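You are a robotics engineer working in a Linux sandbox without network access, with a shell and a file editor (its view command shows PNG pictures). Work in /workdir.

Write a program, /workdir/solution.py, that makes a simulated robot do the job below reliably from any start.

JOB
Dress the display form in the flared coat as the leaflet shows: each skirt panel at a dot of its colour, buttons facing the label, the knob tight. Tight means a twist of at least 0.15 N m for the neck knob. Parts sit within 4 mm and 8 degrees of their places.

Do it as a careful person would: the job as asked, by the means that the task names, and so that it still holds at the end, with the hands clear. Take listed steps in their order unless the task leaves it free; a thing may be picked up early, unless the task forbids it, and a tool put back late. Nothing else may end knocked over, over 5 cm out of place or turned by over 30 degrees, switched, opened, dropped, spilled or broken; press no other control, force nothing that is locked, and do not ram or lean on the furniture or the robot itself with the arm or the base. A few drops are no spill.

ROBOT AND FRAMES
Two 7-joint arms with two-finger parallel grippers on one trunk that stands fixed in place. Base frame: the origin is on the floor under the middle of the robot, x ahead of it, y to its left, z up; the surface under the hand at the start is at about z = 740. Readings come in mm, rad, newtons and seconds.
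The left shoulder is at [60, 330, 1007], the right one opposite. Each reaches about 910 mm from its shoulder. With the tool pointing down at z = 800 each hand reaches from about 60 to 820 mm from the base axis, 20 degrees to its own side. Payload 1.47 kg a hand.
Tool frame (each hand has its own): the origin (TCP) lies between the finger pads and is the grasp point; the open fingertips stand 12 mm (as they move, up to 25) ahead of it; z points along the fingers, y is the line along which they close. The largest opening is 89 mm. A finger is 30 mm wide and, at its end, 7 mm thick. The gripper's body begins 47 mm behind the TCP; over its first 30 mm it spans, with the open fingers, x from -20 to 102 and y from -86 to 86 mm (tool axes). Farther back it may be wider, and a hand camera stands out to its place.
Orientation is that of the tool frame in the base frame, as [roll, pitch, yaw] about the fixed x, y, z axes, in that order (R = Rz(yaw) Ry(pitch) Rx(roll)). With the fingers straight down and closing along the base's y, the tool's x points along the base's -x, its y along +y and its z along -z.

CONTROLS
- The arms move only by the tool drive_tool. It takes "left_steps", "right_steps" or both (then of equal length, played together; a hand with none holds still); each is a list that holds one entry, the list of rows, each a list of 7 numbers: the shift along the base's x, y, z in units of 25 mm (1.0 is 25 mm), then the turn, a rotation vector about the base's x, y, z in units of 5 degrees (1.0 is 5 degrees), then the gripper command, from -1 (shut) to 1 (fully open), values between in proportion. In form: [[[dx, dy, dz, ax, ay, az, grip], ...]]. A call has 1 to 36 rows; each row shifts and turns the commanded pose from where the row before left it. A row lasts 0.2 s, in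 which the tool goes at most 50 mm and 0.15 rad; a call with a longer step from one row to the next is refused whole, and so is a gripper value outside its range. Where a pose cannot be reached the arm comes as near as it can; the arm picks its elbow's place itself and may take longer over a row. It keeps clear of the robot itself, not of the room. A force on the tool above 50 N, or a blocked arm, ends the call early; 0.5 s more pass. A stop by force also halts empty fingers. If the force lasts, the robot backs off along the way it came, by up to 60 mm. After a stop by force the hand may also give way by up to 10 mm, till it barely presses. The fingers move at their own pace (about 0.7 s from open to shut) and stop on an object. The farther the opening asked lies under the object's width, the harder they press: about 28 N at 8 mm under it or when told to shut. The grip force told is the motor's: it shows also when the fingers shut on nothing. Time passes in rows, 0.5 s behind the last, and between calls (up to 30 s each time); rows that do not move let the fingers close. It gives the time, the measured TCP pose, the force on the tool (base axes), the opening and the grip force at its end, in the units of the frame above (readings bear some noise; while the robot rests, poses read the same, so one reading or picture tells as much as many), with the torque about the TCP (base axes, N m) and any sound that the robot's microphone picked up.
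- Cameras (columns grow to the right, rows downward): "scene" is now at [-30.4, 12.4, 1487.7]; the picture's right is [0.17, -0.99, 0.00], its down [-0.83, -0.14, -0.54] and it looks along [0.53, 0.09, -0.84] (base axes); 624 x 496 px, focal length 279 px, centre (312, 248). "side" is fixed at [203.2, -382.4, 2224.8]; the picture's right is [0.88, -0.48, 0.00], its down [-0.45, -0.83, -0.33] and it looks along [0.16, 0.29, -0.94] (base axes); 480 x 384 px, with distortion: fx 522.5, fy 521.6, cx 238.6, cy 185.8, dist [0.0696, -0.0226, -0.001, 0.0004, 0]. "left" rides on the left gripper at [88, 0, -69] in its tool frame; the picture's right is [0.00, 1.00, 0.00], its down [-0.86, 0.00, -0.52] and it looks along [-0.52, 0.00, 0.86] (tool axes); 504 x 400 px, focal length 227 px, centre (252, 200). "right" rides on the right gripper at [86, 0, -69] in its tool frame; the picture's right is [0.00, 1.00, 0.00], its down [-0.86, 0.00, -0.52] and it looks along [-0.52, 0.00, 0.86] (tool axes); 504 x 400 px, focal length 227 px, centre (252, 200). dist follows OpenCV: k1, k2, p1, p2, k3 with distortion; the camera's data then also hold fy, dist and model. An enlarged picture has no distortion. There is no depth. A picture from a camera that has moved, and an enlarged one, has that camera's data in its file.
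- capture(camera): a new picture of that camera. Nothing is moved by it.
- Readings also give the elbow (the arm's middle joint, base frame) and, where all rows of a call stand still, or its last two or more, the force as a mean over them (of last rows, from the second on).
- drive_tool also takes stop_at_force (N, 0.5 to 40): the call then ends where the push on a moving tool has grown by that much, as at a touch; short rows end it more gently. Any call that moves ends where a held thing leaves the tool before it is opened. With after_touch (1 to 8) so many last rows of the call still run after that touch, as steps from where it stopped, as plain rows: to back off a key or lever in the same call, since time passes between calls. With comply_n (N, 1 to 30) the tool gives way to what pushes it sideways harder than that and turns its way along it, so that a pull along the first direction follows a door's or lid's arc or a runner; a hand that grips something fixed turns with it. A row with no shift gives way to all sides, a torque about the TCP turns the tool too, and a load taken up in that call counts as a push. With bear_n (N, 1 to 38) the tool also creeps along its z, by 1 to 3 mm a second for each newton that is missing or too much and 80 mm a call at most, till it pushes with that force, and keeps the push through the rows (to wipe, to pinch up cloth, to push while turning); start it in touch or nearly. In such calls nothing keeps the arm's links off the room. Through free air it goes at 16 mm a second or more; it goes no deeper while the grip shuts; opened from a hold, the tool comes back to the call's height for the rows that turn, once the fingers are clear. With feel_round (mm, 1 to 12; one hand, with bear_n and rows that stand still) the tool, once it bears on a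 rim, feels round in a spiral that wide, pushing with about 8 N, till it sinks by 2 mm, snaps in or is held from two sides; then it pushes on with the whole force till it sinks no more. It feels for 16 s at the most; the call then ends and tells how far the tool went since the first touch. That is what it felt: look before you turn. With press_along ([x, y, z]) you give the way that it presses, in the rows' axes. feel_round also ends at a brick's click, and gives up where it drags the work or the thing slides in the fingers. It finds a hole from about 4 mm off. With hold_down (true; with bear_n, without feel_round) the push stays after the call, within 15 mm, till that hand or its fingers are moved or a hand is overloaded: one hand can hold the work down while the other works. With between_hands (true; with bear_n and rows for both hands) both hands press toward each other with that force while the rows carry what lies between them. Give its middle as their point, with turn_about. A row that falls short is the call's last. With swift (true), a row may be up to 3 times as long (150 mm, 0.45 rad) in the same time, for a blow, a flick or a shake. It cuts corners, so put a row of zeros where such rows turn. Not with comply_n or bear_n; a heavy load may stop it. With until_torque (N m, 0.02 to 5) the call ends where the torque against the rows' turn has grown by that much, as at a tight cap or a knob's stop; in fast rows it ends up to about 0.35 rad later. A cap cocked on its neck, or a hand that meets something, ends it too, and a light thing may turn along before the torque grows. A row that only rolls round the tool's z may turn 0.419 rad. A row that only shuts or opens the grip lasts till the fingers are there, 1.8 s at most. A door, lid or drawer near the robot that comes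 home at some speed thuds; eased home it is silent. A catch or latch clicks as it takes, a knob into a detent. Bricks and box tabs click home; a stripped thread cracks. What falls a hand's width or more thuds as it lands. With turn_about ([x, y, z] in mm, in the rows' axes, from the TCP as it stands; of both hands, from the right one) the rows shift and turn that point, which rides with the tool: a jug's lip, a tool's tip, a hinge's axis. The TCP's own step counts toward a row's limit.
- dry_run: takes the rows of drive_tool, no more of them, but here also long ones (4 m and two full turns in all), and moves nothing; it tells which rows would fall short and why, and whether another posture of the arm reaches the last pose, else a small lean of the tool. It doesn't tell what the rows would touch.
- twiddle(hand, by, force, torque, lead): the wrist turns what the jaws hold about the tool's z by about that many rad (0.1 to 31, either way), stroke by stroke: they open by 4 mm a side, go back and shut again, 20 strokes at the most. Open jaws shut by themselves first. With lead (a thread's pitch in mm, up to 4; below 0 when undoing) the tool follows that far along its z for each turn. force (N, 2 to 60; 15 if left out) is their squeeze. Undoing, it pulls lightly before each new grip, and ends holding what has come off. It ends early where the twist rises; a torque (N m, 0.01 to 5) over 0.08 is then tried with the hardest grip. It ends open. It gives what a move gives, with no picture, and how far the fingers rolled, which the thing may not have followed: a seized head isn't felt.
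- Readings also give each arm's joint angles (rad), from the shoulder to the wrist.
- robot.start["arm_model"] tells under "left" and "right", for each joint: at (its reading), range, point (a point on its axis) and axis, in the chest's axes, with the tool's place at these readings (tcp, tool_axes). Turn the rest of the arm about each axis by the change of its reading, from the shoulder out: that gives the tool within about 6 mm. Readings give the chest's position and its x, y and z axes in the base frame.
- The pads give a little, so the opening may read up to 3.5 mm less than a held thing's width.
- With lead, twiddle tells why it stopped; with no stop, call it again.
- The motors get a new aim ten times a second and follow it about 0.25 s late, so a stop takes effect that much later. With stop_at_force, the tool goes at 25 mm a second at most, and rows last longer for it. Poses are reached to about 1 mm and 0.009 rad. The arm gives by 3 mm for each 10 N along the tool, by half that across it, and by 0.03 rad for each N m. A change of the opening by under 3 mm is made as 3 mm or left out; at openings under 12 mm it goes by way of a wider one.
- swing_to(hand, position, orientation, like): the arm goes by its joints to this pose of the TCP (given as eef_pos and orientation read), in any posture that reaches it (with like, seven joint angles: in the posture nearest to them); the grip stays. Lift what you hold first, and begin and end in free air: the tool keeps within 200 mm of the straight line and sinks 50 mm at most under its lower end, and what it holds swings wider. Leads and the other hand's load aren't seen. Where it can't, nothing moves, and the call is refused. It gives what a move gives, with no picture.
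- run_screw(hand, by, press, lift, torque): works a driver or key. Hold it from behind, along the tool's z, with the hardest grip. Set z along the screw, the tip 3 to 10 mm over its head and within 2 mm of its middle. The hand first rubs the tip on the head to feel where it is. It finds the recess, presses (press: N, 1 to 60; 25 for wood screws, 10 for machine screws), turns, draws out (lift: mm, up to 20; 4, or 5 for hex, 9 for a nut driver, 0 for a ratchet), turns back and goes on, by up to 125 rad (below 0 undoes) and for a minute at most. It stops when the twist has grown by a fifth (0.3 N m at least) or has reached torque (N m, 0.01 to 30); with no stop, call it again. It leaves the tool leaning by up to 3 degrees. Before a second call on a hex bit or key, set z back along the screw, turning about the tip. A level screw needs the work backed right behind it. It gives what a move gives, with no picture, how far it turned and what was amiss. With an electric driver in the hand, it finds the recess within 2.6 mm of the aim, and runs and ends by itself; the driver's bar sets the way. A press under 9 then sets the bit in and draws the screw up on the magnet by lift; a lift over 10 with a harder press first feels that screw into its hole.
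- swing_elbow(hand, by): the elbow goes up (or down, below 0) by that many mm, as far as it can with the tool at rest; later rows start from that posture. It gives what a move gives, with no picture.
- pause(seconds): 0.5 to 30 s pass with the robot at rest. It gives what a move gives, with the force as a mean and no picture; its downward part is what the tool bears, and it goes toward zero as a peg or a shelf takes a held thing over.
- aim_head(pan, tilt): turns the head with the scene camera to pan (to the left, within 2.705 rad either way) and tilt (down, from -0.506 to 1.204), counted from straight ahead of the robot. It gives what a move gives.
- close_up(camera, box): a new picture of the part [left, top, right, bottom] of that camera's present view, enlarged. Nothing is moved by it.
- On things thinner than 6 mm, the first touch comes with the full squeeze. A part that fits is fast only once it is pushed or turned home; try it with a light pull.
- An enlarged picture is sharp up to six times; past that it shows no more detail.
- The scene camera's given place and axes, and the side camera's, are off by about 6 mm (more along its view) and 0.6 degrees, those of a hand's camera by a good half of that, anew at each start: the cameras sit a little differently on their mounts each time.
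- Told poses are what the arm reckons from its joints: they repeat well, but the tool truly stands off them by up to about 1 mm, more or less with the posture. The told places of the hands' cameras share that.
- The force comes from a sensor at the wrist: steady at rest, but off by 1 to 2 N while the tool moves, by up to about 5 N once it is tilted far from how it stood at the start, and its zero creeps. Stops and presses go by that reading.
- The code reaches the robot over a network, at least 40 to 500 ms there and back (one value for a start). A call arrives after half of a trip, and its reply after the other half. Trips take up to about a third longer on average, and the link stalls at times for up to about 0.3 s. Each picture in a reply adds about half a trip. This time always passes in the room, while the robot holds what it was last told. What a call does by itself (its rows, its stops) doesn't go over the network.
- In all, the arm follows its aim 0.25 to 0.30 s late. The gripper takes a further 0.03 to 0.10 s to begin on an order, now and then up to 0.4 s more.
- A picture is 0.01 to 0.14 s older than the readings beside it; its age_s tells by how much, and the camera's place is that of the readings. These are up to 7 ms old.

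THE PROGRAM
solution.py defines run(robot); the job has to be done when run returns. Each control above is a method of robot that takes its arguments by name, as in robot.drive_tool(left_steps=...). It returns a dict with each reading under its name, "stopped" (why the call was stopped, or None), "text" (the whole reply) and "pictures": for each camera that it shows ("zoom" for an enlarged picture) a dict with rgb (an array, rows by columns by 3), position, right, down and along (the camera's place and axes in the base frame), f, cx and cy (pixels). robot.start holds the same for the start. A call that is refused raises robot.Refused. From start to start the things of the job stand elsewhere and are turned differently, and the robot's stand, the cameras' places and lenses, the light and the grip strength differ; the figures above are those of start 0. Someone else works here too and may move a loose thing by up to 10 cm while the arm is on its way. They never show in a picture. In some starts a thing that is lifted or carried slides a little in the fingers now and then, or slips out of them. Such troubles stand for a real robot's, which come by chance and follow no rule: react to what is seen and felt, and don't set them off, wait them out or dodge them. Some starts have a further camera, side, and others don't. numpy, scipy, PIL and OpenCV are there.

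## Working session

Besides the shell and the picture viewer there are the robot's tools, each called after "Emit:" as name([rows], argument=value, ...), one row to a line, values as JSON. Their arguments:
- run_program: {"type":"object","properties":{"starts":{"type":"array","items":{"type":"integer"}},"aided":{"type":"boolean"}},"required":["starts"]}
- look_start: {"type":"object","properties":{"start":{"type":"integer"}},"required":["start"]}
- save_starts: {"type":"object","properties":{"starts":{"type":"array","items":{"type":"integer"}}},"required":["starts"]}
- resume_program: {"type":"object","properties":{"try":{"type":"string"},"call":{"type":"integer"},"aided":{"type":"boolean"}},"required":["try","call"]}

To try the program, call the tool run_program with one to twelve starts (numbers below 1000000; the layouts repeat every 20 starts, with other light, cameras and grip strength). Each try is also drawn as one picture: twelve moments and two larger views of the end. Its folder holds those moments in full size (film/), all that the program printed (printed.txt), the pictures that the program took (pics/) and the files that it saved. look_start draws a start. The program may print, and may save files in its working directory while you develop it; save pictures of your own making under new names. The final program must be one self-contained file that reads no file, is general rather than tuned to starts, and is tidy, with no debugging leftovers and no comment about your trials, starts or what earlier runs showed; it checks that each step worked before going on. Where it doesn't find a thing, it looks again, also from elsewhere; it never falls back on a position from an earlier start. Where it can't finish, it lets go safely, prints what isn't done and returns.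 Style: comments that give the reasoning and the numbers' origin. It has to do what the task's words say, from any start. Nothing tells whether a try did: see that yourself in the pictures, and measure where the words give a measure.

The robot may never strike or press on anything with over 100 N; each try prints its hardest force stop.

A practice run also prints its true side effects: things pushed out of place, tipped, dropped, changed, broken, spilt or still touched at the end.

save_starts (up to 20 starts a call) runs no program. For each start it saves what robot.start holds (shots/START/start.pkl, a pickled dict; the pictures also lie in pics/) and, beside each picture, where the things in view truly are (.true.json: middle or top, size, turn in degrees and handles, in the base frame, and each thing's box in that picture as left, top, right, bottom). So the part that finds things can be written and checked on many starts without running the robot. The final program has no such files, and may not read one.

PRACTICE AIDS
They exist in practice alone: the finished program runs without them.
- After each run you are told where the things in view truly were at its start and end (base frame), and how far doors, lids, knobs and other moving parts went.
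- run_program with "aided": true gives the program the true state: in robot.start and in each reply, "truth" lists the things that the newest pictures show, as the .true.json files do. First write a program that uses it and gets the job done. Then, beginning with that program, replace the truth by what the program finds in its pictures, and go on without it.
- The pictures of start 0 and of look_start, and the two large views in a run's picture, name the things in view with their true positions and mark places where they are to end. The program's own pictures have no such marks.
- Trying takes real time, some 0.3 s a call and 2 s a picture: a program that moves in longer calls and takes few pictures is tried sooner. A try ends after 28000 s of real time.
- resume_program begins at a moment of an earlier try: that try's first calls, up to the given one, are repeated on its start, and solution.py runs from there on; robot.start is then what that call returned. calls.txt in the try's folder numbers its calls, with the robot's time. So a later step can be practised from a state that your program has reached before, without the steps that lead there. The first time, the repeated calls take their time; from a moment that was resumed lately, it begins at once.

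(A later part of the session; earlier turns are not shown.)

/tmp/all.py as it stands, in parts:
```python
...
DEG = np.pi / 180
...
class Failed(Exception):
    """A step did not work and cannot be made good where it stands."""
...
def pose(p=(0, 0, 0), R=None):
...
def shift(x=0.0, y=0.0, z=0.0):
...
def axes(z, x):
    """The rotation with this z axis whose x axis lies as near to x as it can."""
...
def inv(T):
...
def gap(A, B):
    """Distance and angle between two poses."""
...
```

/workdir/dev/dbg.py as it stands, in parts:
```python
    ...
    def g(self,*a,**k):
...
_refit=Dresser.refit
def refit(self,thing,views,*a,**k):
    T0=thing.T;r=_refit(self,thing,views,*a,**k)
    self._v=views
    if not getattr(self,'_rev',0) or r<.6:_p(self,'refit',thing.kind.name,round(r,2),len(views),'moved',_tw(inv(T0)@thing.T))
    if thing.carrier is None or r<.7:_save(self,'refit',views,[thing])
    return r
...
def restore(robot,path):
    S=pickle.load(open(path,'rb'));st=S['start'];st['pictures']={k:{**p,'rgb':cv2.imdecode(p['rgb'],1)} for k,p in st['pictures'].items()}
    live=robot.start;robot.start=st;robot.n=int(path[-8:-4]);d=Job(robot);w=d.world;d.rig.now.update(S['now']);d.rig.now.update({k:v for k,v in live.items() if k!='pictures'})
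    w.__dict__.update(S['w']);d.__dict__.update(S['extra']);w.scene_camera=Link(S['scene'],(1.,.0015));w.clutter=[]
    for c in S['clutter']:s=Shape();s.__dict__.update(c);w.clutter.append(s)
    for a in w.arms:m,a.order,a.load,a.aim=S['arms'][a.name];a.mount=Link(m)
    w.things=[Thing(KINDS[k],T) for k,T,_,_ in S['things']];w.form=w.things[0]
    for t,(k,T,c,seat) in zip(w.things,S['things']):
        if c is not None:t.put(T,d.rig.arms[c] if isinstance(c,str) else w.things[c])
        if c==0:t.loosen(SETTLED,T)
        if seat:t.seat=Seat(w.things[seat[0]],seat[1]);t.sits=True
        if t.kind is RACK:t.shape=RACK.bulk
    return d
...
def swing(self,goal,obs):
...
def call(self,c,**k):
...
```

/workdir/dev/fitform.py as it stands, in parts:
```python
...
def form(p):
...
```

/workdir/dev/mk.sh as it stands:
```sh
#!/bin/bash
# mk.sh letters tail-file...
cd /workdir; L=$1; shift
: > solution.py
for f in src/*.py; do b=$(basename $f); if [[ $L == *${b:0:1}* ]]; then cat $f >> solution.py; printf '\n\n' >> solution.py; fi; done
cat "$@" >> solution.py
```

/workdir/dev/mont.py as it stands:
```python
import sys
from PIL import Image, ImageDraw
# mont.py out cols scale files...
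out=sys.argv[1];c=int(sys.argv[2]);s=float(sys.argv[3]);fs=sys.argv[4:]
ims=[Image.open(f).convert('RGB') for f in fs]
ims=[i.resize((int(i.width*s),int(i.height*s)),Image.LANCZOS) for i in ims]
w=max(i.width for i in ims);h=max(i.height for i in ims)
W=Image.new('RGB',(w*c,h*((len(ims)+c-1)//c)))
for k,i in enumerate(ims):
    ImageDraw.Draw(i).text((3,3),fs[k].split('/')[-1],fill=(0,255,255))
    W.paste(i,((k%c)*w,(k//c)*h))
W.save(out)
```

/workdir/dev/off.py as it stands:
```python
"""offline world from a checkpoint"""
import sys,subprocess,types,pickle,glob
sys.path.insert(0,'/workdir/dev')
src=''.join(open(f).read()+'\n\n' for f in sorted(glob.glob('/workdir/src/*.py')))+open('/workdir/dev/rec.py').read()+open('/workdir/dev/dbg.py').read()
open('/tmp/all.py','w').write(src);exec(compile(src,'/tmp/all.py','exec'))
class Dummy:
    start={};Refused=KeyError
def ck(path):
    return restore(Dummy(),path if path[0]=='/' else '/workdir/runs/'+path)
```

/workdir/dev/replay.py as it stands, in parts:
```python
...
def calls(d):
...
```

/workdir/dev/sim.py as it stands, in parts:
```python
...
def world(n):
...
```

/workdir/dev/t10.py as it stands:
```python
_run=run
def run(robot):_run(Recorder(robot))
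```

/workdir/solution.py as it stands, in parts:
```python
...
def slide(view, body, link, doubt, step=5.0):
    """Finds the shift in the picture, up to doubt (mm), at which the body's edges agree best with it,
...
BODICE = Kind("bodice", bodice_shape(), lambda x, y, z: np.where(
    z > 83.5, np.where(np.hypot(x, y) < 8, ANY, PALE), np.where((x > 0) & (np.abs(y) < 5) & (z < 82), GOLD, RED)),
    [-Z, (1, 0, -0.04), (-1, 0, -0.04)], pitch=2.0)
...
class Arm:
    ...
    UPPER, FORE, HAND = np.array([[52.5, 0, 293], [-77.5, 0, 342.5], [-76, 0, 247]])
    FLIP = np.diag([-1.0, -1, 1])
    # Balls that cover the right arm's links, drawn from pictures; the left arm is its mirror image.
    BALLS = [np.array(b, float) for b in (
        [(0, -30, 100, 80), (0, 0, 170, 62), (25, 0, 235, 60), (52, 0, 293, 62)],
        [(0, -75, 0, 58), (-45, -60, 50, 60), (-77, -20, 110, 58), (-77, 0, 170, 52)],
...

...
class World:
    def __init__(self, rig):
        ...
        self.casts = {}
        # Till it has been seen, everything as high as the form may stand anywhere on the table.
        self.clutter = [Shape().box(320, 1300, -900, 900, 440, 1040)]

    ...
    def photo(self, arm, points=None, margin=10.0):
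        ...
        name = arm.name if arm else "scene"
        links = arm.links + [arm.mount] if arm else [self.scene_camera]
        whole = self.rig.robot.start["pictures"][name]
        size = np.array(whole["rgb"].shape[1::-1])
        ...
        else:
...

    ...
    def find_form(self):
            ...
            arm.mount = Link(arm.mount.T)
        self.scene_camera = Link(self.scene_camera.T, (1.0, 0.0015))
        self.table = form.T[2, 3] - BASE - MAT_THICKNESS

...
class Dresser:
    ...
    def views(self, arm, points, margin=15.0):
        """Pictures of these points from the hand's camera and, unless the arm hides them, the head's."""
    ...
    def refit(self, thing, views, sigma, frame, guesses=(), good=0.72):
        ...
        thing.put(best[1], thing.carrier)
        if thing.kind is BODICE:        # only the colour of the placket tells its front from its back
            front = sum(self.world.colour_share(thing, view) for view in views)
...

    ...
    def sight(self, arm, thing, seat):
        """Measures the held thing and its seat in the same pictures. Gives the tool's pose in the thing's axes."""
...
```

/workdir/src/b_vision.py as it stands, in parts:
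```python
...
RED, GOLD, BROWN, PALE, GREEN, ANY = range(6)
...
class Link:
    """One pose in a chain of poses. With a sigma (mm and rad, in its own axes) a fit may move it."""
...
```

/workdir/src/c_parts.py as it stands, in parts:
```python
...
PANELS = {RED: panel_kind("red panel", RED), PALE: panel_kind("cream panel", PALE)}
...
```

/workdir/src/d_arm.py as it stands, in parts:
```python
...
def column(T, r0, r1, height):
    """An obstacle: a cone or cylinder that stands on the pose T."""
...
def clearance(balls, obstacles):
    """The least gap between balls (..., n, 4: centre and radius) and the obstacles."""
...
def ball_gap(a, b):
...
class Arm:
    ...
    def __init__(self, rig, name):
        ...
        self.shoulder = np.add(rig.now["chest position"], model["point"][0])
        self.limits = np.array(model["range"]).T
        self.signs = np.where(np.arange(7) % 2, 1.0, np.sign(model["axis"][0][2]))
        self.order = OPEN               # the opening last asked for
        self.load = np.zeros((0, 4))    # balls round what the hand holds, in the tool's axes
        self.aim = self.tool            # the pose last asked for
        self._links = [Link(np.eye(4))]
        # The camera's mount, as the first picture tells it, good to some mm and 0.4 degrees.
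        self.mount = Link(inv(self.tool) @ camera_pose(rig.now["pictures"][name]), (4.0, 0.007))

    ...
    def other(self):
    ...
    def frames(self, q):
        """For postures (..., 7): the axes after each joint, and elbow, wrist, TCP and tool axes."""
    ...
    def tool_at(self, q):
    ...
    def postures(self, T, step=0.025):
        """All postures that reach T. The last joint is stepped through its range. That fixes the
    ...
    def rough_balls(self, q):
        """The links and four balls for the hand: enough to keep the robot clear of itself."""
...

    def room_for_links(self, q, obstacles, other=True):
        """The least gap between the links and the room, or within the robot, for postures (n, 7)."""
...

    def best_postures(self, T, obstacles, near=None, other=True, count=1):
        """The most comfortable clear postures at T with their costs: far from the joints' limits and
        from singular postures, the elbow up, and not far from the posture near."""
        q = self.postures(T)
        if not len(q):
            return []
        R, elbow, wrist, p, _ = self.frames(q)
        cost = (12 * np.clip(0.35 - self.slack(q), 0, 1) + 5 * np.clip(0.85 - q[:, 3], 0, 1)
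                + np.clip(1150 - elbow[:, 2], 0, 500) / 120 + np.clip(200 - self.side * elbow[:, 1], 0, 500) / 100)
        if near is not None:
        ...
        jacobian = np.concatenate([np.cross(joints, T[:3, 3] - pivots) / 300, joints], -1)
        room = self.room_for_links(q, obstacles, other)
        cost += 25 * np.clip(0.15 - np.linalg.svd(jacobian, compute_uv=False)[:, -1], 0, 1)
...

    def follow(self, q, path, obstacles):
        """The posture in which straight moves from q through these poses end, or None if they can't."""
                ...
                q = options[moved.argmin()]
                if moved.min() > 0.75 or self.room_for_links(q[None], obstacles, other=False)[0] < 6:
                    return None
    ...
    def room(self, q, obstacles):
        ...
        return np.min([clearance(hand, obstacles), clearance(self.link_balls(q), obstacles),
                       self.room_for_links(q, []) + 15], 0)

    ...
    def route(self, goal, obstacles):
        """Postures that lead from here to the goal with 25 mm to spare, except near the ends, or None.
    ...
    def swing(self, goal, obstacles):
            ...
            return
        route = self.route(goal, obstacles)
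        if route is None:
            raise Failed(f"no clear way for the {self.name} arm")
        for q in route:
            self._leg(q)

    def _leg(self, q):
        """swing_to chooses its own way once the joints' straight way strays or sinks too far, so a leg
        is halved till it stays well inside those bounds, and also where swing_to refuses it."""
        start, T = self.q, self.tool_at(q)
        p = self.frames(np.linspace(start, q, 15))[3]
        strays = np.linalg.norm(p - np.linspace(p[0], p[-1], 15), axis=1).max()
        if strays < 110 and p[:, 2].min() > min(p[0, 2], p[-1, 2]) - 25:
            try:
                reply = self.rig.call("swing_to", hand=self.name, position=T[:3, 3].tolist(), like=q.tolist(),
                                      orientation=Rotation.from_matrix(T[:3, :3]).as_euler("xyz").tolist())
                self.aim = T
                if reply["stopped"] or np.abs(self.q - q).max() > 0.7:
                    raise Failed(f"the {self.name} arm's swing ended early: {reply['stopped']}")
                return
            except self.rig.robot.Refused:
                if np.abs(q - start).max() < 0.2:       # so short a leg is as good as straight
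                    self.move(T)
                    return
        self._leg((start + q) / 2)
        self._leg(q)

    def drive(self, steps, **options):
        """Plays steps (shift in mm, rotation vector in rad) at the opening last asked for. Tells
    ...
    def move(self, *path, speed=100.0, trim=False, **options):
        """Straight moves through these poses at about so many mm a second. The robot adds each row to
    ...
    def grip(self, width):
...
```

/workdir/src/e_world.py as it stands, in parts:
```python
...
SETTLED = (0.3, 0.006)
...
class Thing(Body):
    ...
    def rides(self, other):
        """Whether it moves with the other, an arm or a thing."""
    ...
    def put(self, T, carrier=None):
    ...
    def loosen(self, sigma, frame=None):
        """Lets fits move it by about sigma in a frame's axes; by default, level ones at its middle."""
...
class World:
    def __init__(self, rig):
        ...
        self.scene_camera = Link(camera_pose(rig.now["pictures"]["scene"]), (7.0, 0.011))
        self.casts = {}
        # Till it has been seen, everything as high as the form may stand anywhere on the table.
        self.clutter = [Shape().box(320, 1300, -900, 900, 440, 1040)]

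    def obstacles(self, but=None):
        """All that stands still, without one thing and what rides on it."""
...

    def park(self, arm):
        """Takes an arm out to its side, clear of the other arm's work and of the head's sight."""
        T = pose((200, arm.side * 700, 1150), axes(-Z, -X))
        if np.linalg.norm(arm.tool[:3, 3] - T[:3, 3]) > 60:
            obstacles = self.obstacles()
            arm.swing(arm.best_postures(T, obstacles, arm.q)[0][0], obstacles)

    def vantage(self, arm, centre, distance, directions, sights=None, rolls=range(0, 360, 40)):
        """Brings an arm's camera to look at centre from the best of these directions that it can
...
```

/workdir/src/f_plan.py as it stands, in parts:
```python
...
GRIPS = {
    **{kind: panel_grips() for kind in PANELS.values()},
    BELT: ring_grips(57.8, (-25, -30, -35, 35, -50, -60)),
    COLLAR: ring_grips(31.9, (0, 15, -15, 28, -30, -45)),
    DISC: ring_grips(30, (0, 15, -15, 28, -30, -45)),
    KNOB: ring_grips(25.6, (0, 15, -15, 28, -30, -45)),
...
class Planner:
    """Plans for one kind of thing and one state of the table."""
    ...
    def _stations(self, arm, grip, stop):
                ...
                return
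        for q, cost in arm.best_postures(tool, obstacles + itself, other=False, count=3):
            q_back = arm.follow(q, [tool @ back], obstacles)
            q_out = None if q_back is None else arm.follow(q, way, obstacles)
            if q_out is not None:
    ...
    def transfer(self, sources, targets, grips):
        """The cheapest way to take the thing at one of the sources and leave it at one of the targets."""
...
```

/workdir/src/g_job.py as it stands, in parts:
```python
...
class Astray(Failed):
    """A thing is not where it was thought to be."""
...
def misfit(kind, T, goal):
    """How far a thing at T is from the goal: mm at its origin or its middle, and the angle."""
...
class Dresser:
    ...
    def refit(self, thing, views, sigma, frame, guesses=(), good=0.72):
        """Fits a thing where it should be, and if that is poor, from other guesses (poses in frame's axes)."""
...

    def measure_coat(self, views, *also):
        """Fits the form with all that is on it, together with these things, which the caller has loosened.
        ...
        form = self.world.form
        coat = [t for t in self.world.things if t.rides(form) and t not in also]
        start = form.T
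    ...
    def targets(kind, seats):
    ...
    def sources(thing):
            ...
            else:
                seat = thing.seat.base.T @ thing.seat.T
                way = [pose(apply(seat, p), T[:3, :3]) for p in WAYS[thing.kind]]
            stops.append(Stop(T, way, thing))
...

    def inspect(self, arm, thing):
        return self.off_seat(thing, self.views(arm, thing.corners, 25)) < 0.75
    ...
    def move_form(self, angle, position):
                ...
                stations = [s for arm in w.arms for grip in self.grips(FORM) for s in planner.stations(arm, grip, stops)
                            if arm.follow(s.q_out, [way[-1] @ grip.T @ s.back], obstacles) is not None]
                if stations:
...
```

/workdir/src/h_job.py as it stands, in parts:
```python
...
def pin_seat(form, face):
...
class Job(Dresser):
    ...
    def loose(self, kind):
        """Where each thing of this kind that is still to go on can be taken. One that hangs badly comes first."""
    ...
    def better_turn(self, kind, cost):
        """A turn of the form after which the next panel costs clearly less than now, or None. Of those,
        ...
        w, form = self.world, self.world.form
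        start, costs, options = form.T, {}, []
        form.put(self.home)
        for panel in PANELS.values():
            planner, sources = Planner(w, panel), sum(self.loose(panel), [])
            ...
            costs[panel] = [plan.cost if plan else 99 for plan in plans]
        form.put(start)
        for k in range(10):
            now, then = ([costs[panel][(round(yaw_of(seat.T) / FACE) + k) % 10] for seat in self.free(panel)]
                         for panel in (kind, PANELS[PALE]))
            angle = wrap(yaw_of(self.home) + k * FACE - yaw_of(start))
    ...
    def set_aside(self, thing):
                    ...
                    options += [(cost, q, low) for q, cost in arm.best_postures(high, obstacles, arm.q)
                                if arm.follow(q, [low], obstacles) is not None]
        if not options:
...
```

View /tmp/m2.png

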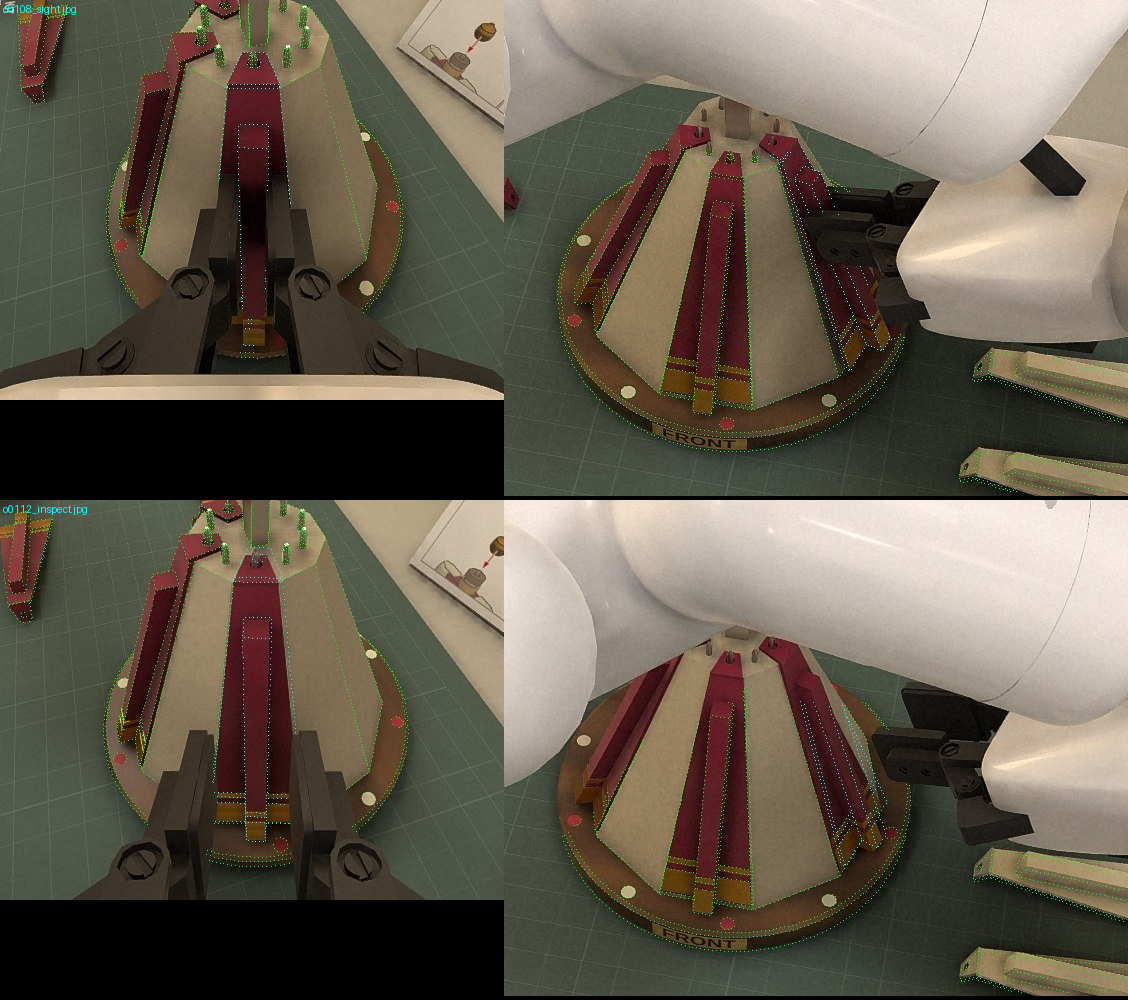

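```bash
cd /workdir && cat > /tmp/a.py <<'EOF'
exec(open('/workdir/dev/off.py').read())
from replay import calls
d=ck('023_start28/'+sorted(glob.glob('/workdir/runs/023_start28/ck*'))[0].split('/')[-1])
def gaps(a,q):
    balls=a.rough_balls(q)
    trunk = [column(pose(a.shoulder - 300 * Z), 75, 90, 370)]
    mast = [column(shift(-45, 0, 700), 55, 55, 900), column(shift(-30, 0, 1400), 130, 130, 250)]
    return np.array([clearance(balls, mast), clearance(balls[:, 8:], trunk),ball_gap(balls[:, -4:], balls[:, :11]), ball_gap(balls[:, 12:], balls[:, :3]),ball_gap(balls, a.other.rough_balls(a.other.q)),ball_gap(balls[:,-4:],balls[:,:4]),ball_gap(balls[:,-4:],balls[:,4:8]),ball_gap(balls[:,-4:],balls[:,8:11])])
OK=[]
for r in sorted(glob.glob('/workdir/runs/023_*')):
    C=calls(r)[:420];k=0
    for i,(n,a,rep) in enumerate(C):
        if n=='swing_to':
            arm=d.rig.arms[a['hand']];path=np.linspace(arm.q,a['like'],12);g=gaps(arm,path)
            if isinstance(rep,str):
                k+=1
                if k<6:print(r[-7:],i,a['hand'],'REF min',g.min(1).round(),'end',g[:,-1].round(),np.array(a['like']),'dq',np.abs(path[-1]-path[0]).max().round(1))
            else:OK.append((*g[:,-1],*a['like']))
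        if not isinstance(rep,str):d.rig.now.update(rep)
OK=np.array(OK);print(len(OK));print(np.sort(OK,0)[:6].round(2));print(np.sort(OK,0)[-4:,8:].round(2))
EOF
cd dev; python /tmp/a.py
```

```text
start20 73 left REF min [158.  61. 107. 117. 402. 186. 184. 107.] end [158.  61. 107. 117. 402. 235. 184. 107.] [-1.    0.75  1.86  2.85 -2.13  1.44  2.29] dq 2.1
start20 179 left REF min [ 78.  76.  95. 117. 417. 181. 153.  95.] end [ 78.  76. 119. 117. 417. 230. 212. 119.] [ 2.5   0.64 -1.91  2.68  2.75  0.09 -1.12] dq 3.3
start20 180 left REF min [147. 115.  95. 130. 485. 181. 153.  95.] end [147. 115. 110. 130. 485. 208. 190. 110.] [ 2.25  0.09 -1.83  2.51  2.67 -0.35  0.54] dq 1.7
start20 183 left REF min [ 78.  76. 109. 117. 417. 209. 189. 109.] end [ 78.  76. 119. 117. 417. 230. 212. 119.] [ 2.5   0.64 -1.91  2.68  2.75  0.09 -1.12] dq 1.7
start21 74 left REF min [144.  79. 111. 169. 497. 279. 192. 111.] end [176.  79. 111. 169. 534. 279. 192. 111.] [ 0.84 -0.12 -0.31  2.61  1.13 -0.31 -0.34] dq 1.2
start21 137 left REF min [195.  75. 100. 137. 595. 272. 166. 100.] end [195.  75. 100. 137. 595. 272. 166. 100.] [-0.43  0.    0.27  2.78 -0.65 -0.65 -0.04] dq 1.7
start21 247 left REF min [127.  23.  83.  89. 333. 214. 124.  83.] end [127.  23.  83.  89. 359. 214. 124.  83.] [-0.98 -0.18  1.36  3.01 -0.2  -1.06 -1.44] dq 1.9
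start21 249 left REF min [127.  23.  83.  89. 332. 214. 124.  83.] end [127.  23.  83.  89. 359. 214. 124.  83.] [-0.98 -0.18  1.36  3.01 -0.2  -1.06 -1.44] dq 1.0
start21 251 left REF min [127.  23.  83.  89. 332. 214. 124.  83.] end [127.  23.  83.  89. 359. 214. 124.  83.] [-0.98 -0.18  1.36  3.01 -0.2  -1.06 -1.44] dq 0.5
start25 98 right REF min [109. 162. 113. 242. 164. 327. 198. 113.] end [137. 162. 116. 242. 228. 362. 205. 116.] [ 1.5   0.06 -0.66  2.24  1.86  1.1  -2.53] dq 5.2
start25 132 right REF min [171. 295. 116. 285. 319. 353. 204. 116.] end [171. 333. 116. 303. 331. 353. 204. 116.] [ 0.83  0.62  0.23  1.1  -0.28  1.11 -0.39] dq 2.8
start25 305 left REF min [152. 259. 108. 276. 372. 335. 186. 108.] end [166. 259. 119. 276. 457. 375. 211. 119.] [ 0.74  0.29 -0.27  1.74  1.58  0.96 -1.86] dq 3.8
start28 101 right REF min [119.  57. 100. 153. 459. 268. 168. 100.] end [119.  57. 113. 153. 500. 268. 198. 113.] [-1.15 -0.27  1.21  2.69  1.76  1.23 -2.5 ] dq 4.6
start28 193 left REF min [ 77.  15.  83.  84.  70. 196. 123.  83.] end [ 99.  15.  83.  84. 210. 196. 123.  83.] [ 0.71  0.02  0.61  3.    0.57 -1.07  0.22] dq 2.5
start28 195 left REF min [ 77.  15.  83.  84. 134. 196. 123.  83.] end [ 99.  15.  83.  84. 210. 196. 123.  83.] [ 0.71  0.02  0.61  3.    0.57 -1.07  0.22] dq 1.2
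start28 254 left REF min [154. 291.  89. 280.  37. 258. 133.  89.] end [169. 291.  89. 280.  82. 258. 133.  89.] [ 0.68  0.83  0.87  1.65 -1.41  1.94  2.5 ] dq 0.6
start28 255 left REF min [154. 319.  96. 293.  37. 282. 156.  96.] end [170. 319.  96. 293.  46. 282. 156.  96.] [ 0.75  0.84  0.9   1.36 -1.39  1.77  2.21] dq 0.3
start37 115 right REF min [142. 274. 117. 280. 372. 363. 208. 117.] end [142. 274. 122. 280. 372. 385. 219. 122.] [ 1.09  0.5  -0.29  1.67  0.81  0.54 -1.52] dq 3.5
start37 163 left REF min [164.  76. 111. 147. 443. 287. 194. 111.] end [164.  76. 111. 147. 443. 287. 194. 111.] [ 0.01 -0.07  0.34  2.73  0.42 -0.28 -0.54] dq 1.0
605
[[ 43.26  15.03  28.9   50.89  35.24  95.93  28.9   35.95  -2.7   -1.12  -2.84   0.69  -2.8   -1.53  -2.95]
 [ 46.82  17.48  48.1   65.49  36.21 149.7   63.31  48.1   -2.7   -1.09  -2.5    0.7   -2.71  -1.45  -2.91]
 [ 53.88  22.89  56.14  83.57  37.27 163.06  74.02  56.14  -2.69  -1.08  -2.47   0.71  -2.71  -1.44  -2.8 ]
 [ 54.12  24.9   57.08 104.23  68.82 173.85  75.37  57.08  -2.68  -1.01  -2.39   0.71  -2.7   -1.42  -2.76]
 [ 54.65  25.3   59.13 105.57  79.06 175.93  78.39  59.13  -2.68  -0.98  -2.38   0.73  -2.69  -1.28  -2.74]
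 [ 67.57  26.4   72.33 106.54  80.99 178.34  87.75  72.33  -2.66  -0.95  -2.37   0.73  -2.69  -1.21  -2.71]]
[[2.63 1.27 2.52 2.91 2.73 2.2  2.7 ]
 [2.63 1.29 2.54 2.95 2.75 2.21 2.71]
 [2.68 1.31 2.67 3.   2.89 2.28 2.73]
 [2.69 1.31 2.88 3.05 2.95 2.64 2.76]]
```

View /workdir/runs/023_start28/film/06_825s.png

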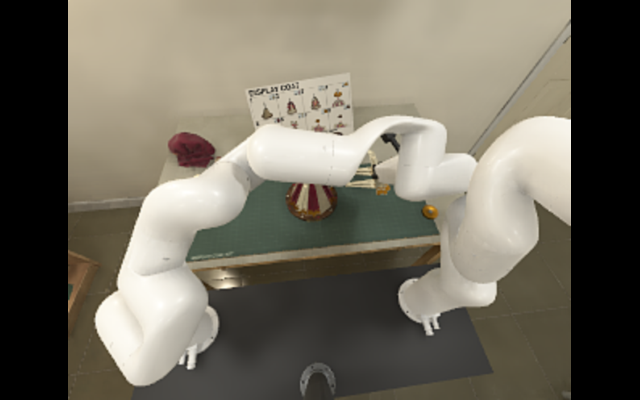

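```bash
cd /workdir && cat > dev/ed.py <<'EOF'
def sub(p,a,b):
    p='/workdir/'+p;s=open(p).read();assert s.count(a)==1,(p,s.count(a),a);open(p,'w').write(s.replace(a,b))
def cut(p,a,b,new):
    p='/workdir/'+p;s=open(p).read();i=s.index(a);j=s.index(b,i) if b else len(s);open(p,'w').write(s[:i]+new+s[j:])
A,B,C,D,E,F,G,H=['src/'+n+'.py' for n in 'a_geometry b_vision c_parts d_arm e_world f_plan g_job h_job'.split()]
EOF
python - <<'EOF'
exec(open('/workdir/dev/ed.py').read())
sub(D,'''        self.limits = np.array(model["range"]).T
''','''        self.limits = np.array(model["range"]).T
        self.limits[1, 3] = 2.9         # folded farther, the forearm comes too near the arm's own base
''')
sub(D,'''        self._links = [Link(np.eye(4))]
''','''        self.rest = self.q              # the posture in which it waits for the other arm
        self.barred = []                # postures that it has failed to reach
        self._links = [Link(np.eye(4))]
''')
cut(D,'    def room_for_links','    def best_postures','''    def room_for_links(self, q, obstacles, other):
        """The least gap between the links and the room, or within the robot, for postures (n, 7), with the
        other arm in the posture other. The robot's own guard wants some 40 mm more between its parts."""
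        balls = self.rough_balls(q)
        trunk = [column(pose(self.shoulder - 300 * Z), 75, 90, 370)]
        mast = [column(shift(-45, 0, 700), 55, 55, 900), column(shift(-30, 0, 1400), 130, 130, 250)]
        return np.min([clearance(balls[:, :-4], obstacles), clearance(balls, mast), clearance(balls[:, 8:], trunk) - 25,
                       ball_gap(balls[:, -4:], balls[:, :11]), ball_gap(balls[:, 12:], balls[:, :3]),
                       ball_gap(balls, self.other.rough_balls(other)) - 55], 0)

''')
sub(D,'def best_postures(self, T, obstacles, near=None, other=True, count=1):','def best_postures(self, T, obstacles, near=None, other=None, count=1):')
sub(D,'''        q = self.postures(T)
        if not len(q):
            return []
''','''        q = self.postures(T)
        for barred in self.barred:
            q = q[np.abs(q - barred).max(1) > 0.5]
        if not len(q):
            return []
''')
sub(D,'room = self.room_for_links(q, obstacles, other)','room = self.room_for_links(q, obstacles, self.other.q if other is None else other)')
sub(D,'def follow(self, q, path, obstacles):','def follow(self, q, path, obstacles, other):')
sub(D,'self.room_for_links(q[None], obstacles, other=False)[0] < 6','self.room_for_links(q[None], obstacles, other)[0] < 6')
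sub(D,'self.room_for_links(q, []) + 15], 0)','self.room_for_links(q, [], self.other.q) + 15], 0)')
cut(D,'        route = self.route(goal, obstacles)\n        if route is None','    def drive(','''        route = self.route(goal, obstacles)
        if route is None or not all(self._leg(q) for q in route):
            self.barred.append(goal)
            raise Failed(f"there is no clear way for the {self.name} arm")

    def _leg(self, q, halvings=5):
        """swing_to chooses its own way once the joints' straight way strays or sinks too far, so a leg
        is halved till it stays well inside those bounds, and also where swing_to refuses it."""
        start, T = self.q, self.tool_at(q)
        p = self.frames(np.linspace(start, q, 15))[3]
        strays = np.linalg.norm(p - np.linspace(p[0], p[-1], 15), axis=1).max()
        if strays < 110 and p[:, 2].min() > min(p[0, 2], p[-1, 2]) - 25:
            try:
                reply = self.rig.call("swing_to", hand=self.name, position=T[:3, 3].tolist(), like=q.tolist(),
                                      orientation=Rotation.from_matrix(T[:3, :3]).as_euler("xyz").tolist())
                self.aim = self.tool if reply["stopped"] else T
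                if reply["stopped"]:
                    raise Failed(f"the {self.name} arm's swing ended early: {reply['stopped']}")
                return np.abs(self.q - q).max() < 0.7
            except self.rig.robot.Refused:
                if np.abs(q - start).max() < 0.3 or not halvings:       # so short a leg is as good as straight
                    return self.move(T) and gap(self.tool, T)[0] < 6
        return halvings > 0 and self._leg((start + q) / 2, halvings - 1) and self._leg(q, halvings - 1)

''')
sub(E,'''        self.casts = {}
''','''        self.casts = {}
        for arm in self.arms:       # out to its side, clear of the other arm's work and of the head's sight
            arm.rest = arm.best_postures(pose((200, arm.side * 700, 1150), axes(-Z, -X)), [])[0][0]
''')
cut(E,'    def park(self, arm):','    def vantage','''    def park(self, arm):
        if np.abs(arm.q - arm.rest).max() > 0.5 or gap(arm.tool, arm.tool_at(arm.rest))[0] > 40:
            arm.swing(arm.rest, self.obstacles())

''')
sub(F,'''arm.best_postures(tool, obstacles + itself, other=False, count=3):
            q_back = arm.follow(q, [tool @ back], obstacles)
            q_out = None if q_back is None else arm.follow(q, way, obstacles)''','''arm.best_postures(tool, obstacles + itself, other=arm.other.rest, count=3):
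            q_back = arm.follow(q, [tool @ back], obstacles, arm.other.rest)
            q_out = None if q_back is None else arm.follow(q, way, obstacles, arm.other.rest)''')
sub(G,'if arm.follow(s.q_out, [way[-1] @ grip.T @ s.back], obstacles) is not None]','if arm.follow(s.q_out, [way[-1] @ grip.T @ s.back], obstacles, arm.other.rest) is not None]')
sub(H,'arm.follow(q, [low], obstacles) is not None','arm.follow(q, [low], obstacles, arm.other.q) is not None')
sub(G,'def measure_coat(self, views, *also):','def measure_coat(self, views, *also, but=None):')
sub(G,'if t.rides(form) and t not in also]','if t.rides(form) and t not in (*also, but)]')
cut(G,'        seat = thing.seat.base.T @ thing.seat.T\n        if self.refit','    def inspect','''        self.measure_coat(views, but=thing)
        seat, start = thing.seat.base.T @ thing.seat.T, thing.T
        # A free fit can slide along the line of sight, onto the edges beside the thing's own. It counts
        # only where it explains the pictures better than a fit that stays near the seat.
        thing.put(seat, thing.carrier)
        merit, near = self.world.merit(thing.loosen((0.7, 0.012), seat), views, 1.2), thing.T
        thing.put(start, thing.carrier)
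        free = self.refit(thing, views, (1.5, 0.03), start, [inv(start) @ seat], good=1)
        if max(merit, free) < 0.5:
            raise Astray(thing)
        if merit > free - 0.03:
            thing.put(near, thing.carrier)
        thing.loosen(SETTLED, thing.T)
        return max(misfit(thing.kind, thing.T, thing.seat.base.T @ thing.seat.T) / np.array([4, 8 * DEG]))

''')
sub(H,'''        start, costs, options = form.T, {}, []
        form.put(self.home)
''','''        start, things, costs, options = form.T, w.things, {}, []
        form.put(self.home)
        w.things = [t for t in things if t.carrier is not form]     # each face's cost, as if it were bare
''')
sub(H,'''        form.put(start)
        for k in range(10):
''','''        form.put(start)
        w.things = things
        for k in range(10):
''')
EOF
grep -n "loose(panel)" src/h_job.py
```

```text
55:            planner, sources = Planner(w, panel), sum(self.loose(panel), [])
```

```bash
cd /workdir && python - <<'EOF'
exec(open('/workdir/dev/ed.py').read())
sub(H,'''            planner, sources = Planner(w, panel), sum(self.loose(panel), [])
            plans = [planner.transfer(sources, self.targets(panel, [pin_seat(form, k)]), GRIPS[panel]) for k in range(10)]
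''','''            planner, sources = Planner(w, panel), sum(self.loose(panel), [])
            faces = [self.targets(panel, [pin_seat(form, k)]) for k in range(10)]
            plans = [planner.transfer(sources or face, face, GRIPS[panel]) for face in faces]
''')
EOF
cat >> dev/rec.py <<'EOF'
import builtins as _b
_tr=[]
def print(*a,**k):
    if not _tr:_tr.append(open('trace.txt','w'))
    _b.print(*a,file=_tr[0],flush=True);s=' '.join(map(str,a))
    if any(w in s for w in('Trying','Given','Not done','is dressed','ASTRAY','SET ASIDE')):_b.print(s[:110],flush=True)
EOF
dev/mk.sh abcdefgh dev/rec.py dev/dbg.py dev/t10.py; cat > /tmp/a.py <<'EOF'
exec(open('/workdir/dev/off.py').read())
print=_b.print
import time
for r,c in (('023_start20','0393'),('023_start37','0341')):
    d=ck(f'{r}/ck{c}.pkl');t=time.time();print([a.rest for a in d.world.arms],d.better_turn(PANELS[PALE],50)/DEG,time.time()-t)
EOF
cd dev; python /tmp/a.py; grep -B3 -A3 "panel right False" ../runs/023_start21/printed.txt | cut -c1-150
```

```text
[array([-2.55,  0.96,  2.23,  1.69, -0.8 ,  2.01,  2.68]), array([-0.1 ,  1.18, -2.35,  1.65,  0.99,  2.24,  1.02])] -108.01743943290909 1.0346407890319824
[array([-2.55,  0.96,  2.23,  1.69, -0.8 ,  2.01,  2.68]), array([-0.1 ,  1.18, -2.35,  1.65,  0.99,  2.23,  1.02])] -71.66912926112064 1.3663058280944824
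[194 374s] take form left True cost 0.0 grip [5] w 6.8 F [  0.2  -0.3 -13.6]
[199 380s] FORM turned 180 [658.3 161.4 766. ] -179.8
[206 396s] refit cream panel 0.71 2 moved [-0.5  5.   0.1  0.2  0.2  0.9]
[206 396s] take cream panel right False cost 0.3 grip [0] w 24.3 F [ 0.3 -1.   0.5]
[209 400s] refit cream panel 0.72 2 moved [-0.6 -0.1  0.2 -0.  -0.2  0.1]
[213 409s] take cream panel right True cost 0.4 grip [0] w 10.0 F [ 0.3 -1.   0.1]
[215 409s] refit cream panel 0.65 2 moved [ 0.7  0.7 -0.3  0.4 -0.1 -0.5]
```

```bash
cd /workdir && cat > /tmp/a.py <<'EOF'
exec(open('/workdir/dev/off.py').read())
print=_b.print
d=ck('023_start20/ck0393.pkl')
for q in ([-1.25,-.2,0,1.75,0,1.6,0],[-1.3,-.1,0,1.75,0,1.5,0],[-1.3,-0.1,0,1.8,0,1.45,0],[-1.3,-0.15,0,1.8,0,1.5,1.6]):
  for a in d.world.arms:
    R,e,w,p,Rt=a.frames(np.array(q,float));print(a.name,e.round(),w.round(),p.round(),Rt[:,2],Rt[:,0])
EOF
cd dev; python /tmp/a.py; python mont.py /tmp/m2.png 1 1 ../runs/023_start21/o0206_refit.jpg ../runs/023_start21/o0209_refit.jpg ../runs/023_start21/o0215_refit.jpg
```

```text
left [  58.  323. 1304.] [ 165.  647. 1389.] [ 189.  717. 1141.] [-0.   -0.01 -1.  ] [ 0.32  0.95 -0.01]
right [  58. -324. 1304.] [ 165. -647. 1389.] [ 189. -717. 1141.] [-0.    0.01 -1.  ] [ 0.32 -0.95 -0.01]
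left [  66.  352. 1304.] [ 159.  687. 1354.] [ 179.  758. 1106.] [-0.   -0.01 -1.  ] [ 0.27  0.96 -0.01]
right [  66. -352. 1304.] [ 159. -687. 1354.] [ 179. -758. 1106.] [-0.    0.01 -1.  ] [ 0.27 -0.96 -0.01]
left [  66.  352. 1304.] [ 160.  689. 1336.] [ 179.  760. 1089.] [-0.   -0.01 -1.  ] [ 0.27  0.96 -0.01]
right [  66. -352. 1304.] [ 160. -689. 1336.] [ 179. -760. 1089.] [-0.    0.01 -1.  ] [ 0.27 -0.96 -0.01]
left [  62.  338. 1304.] [ 155.  673. 1355.] [ 175.  744. 1107.] [-0.   -0.01 -1.  ] [-0.97  0.24  0.  ]
right [  62. -338. 1304.] [ 155. -673. 1355.] [ 175. -744. 1107.] [-0.    0.01 -1.  ] [-0.97 -0.24  0.  ]
```

View /tmp/m2.png

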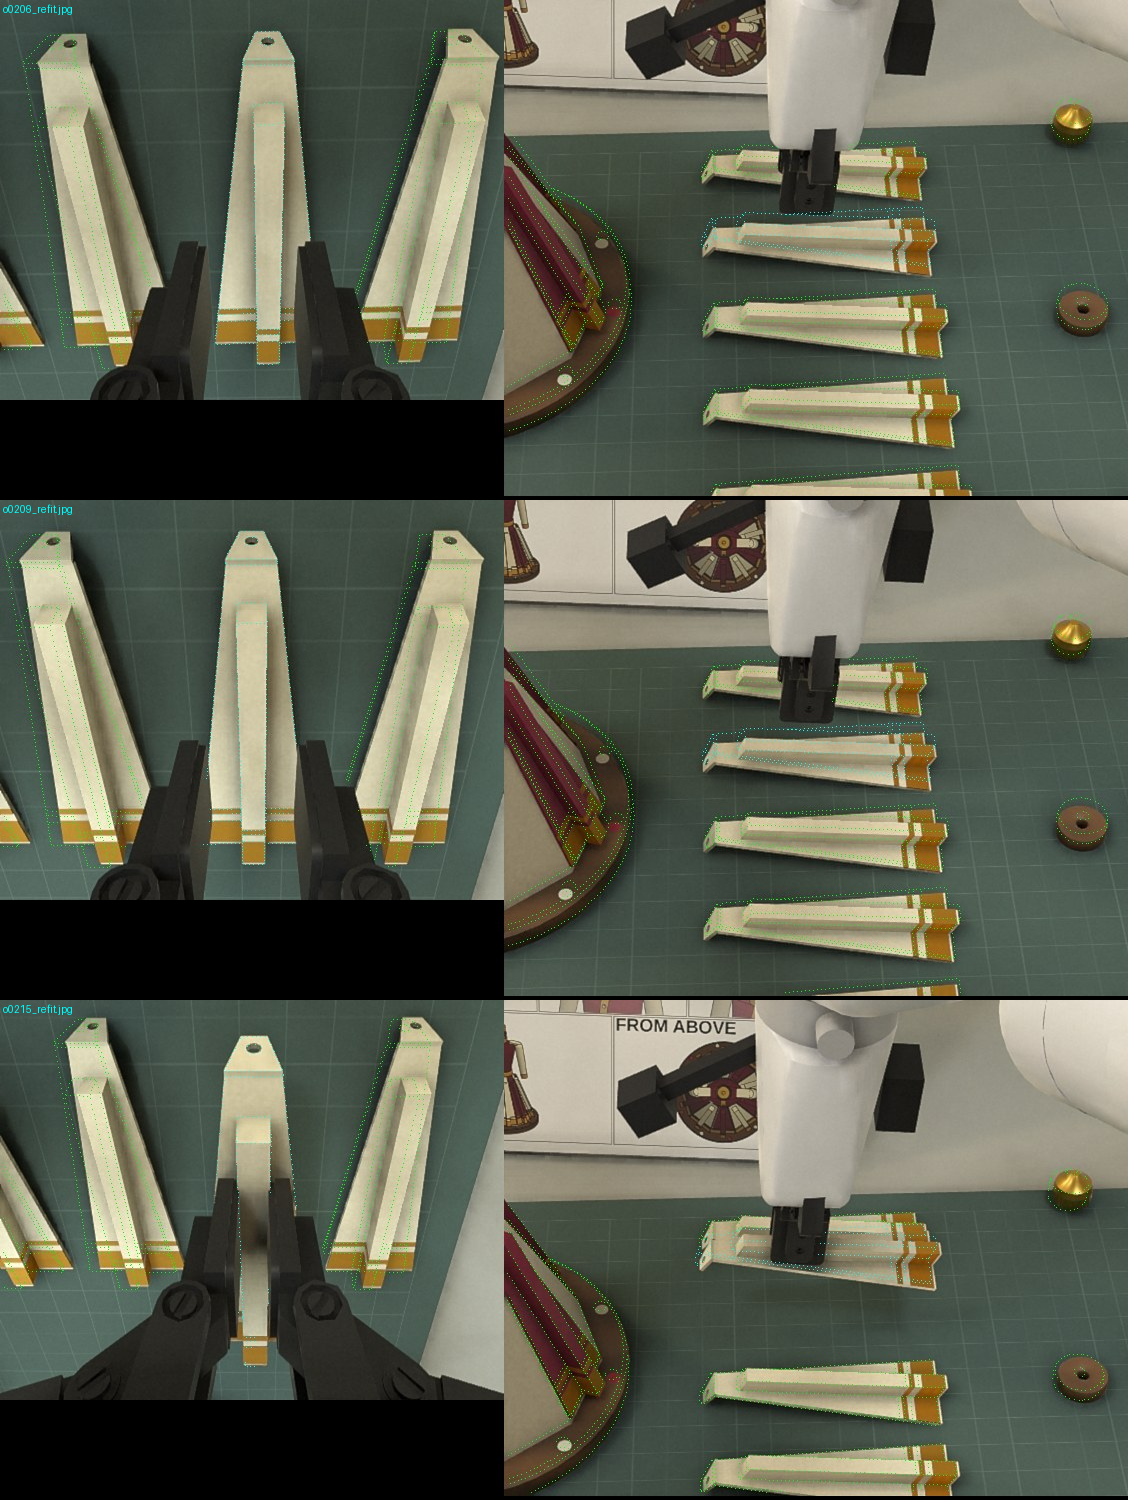

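```bash
cd /workdir && python - <<'EOF'
exec(open('/workdir/dev/ed.py').read())
sub(D,'''        self.rest = self.q              # the posture in which it waits for the other arm
''','')
sub(D,'''    FLIP = np.diag([-1.0, -1, 1])
''','''    FLIP = np.diag([-1.0, -1, 1])
    # Either arm waits out to its side, pointing down, clear of the other's work and of the head's sight.
    REST = np.array([-1.25, -0.2, 0, 1.75, 0, 1.6, 0])
''')
cut(E,'        for arm in self.arms:       # out to','        # Till it has','')
import re
for p in (D,E,F,G,H):
    s=open('/workdir/'+p).read().replace('arm.other.rest','Arm.REST').replace('arm.rest','Arm.REST');open('/workdir/'+p,'w').write(s)
sub(E,'''        links = arm.links + [arm.mount] if arm else [self.scene_camera]
''','''        # Calibrated on the form alone, the head's camera stays some mm off elsewhere, picture by picture.
        head = Link(self.scene_camera.T, (1.5, 0.002)) if self.scene_camera.sigma is None else self.scene_camera
        links = arm.links + [arm.mount] if arm else [head]
''')
sub(E,'Link(self.scene_camera.T, (1.0, 0.0015))','Link(self.scene_camera.T)')
cut(G,'    def refit(self','        if thing.kind is BODICE','''    def refit(self, thing, views, sigma, frame, guesses=(), good=0.8):
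        """Fits a thing where it should be, and if that is poor, from other guesses (poses in frame's axes)."""
        links = [k for view in views for k in view.links] + (thing.carrier.links if thing.carrier else [])

        def restore(T, poses):
            for link, link_pose in zip(links, poses):
                link.T = link_pose
            thing.put(T, thing.carrier)

        start, first, best = thing.T, [k.T for k in links], (-1,)
        for guess in (None, np.eye(4), *guesses):
            restore(start if guess is None else frame @ guess @ inv(frame) @ start, first)
            thing.loosen(sigma, frame)
            if guess is not None:
                slide(views[0], thing, thing.own[0], 10)
                thing.own[0].prior = thing.own[0].T
                for view in views[1:]:
                    slide(view, thing, view.links[0], 6)
            best = max(best, (self.world.merit(thing, views, 3), thing.T, [k.T for k in links]), key=lambda b: b[0])
            if best[0] > good:
                break
        restore(*best[1:])
''')
sub('dev/dbg.py',"Link(S['scene'],(1.,.0015))","Link(S['scene'])")
EOF
dev/mk.sh abcdefgh dev/rec.py dev/dbg.py dev/t10.py; python -m py_compile solution.py; rm -rf runs/023_start21/log.pkl runs/023_start28/log.pkl; df -h /workdir | tail -1; du -sh runs
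```

```text
/dev/vda        252G  2.8G   79G   4% /
1.2G	runs
```

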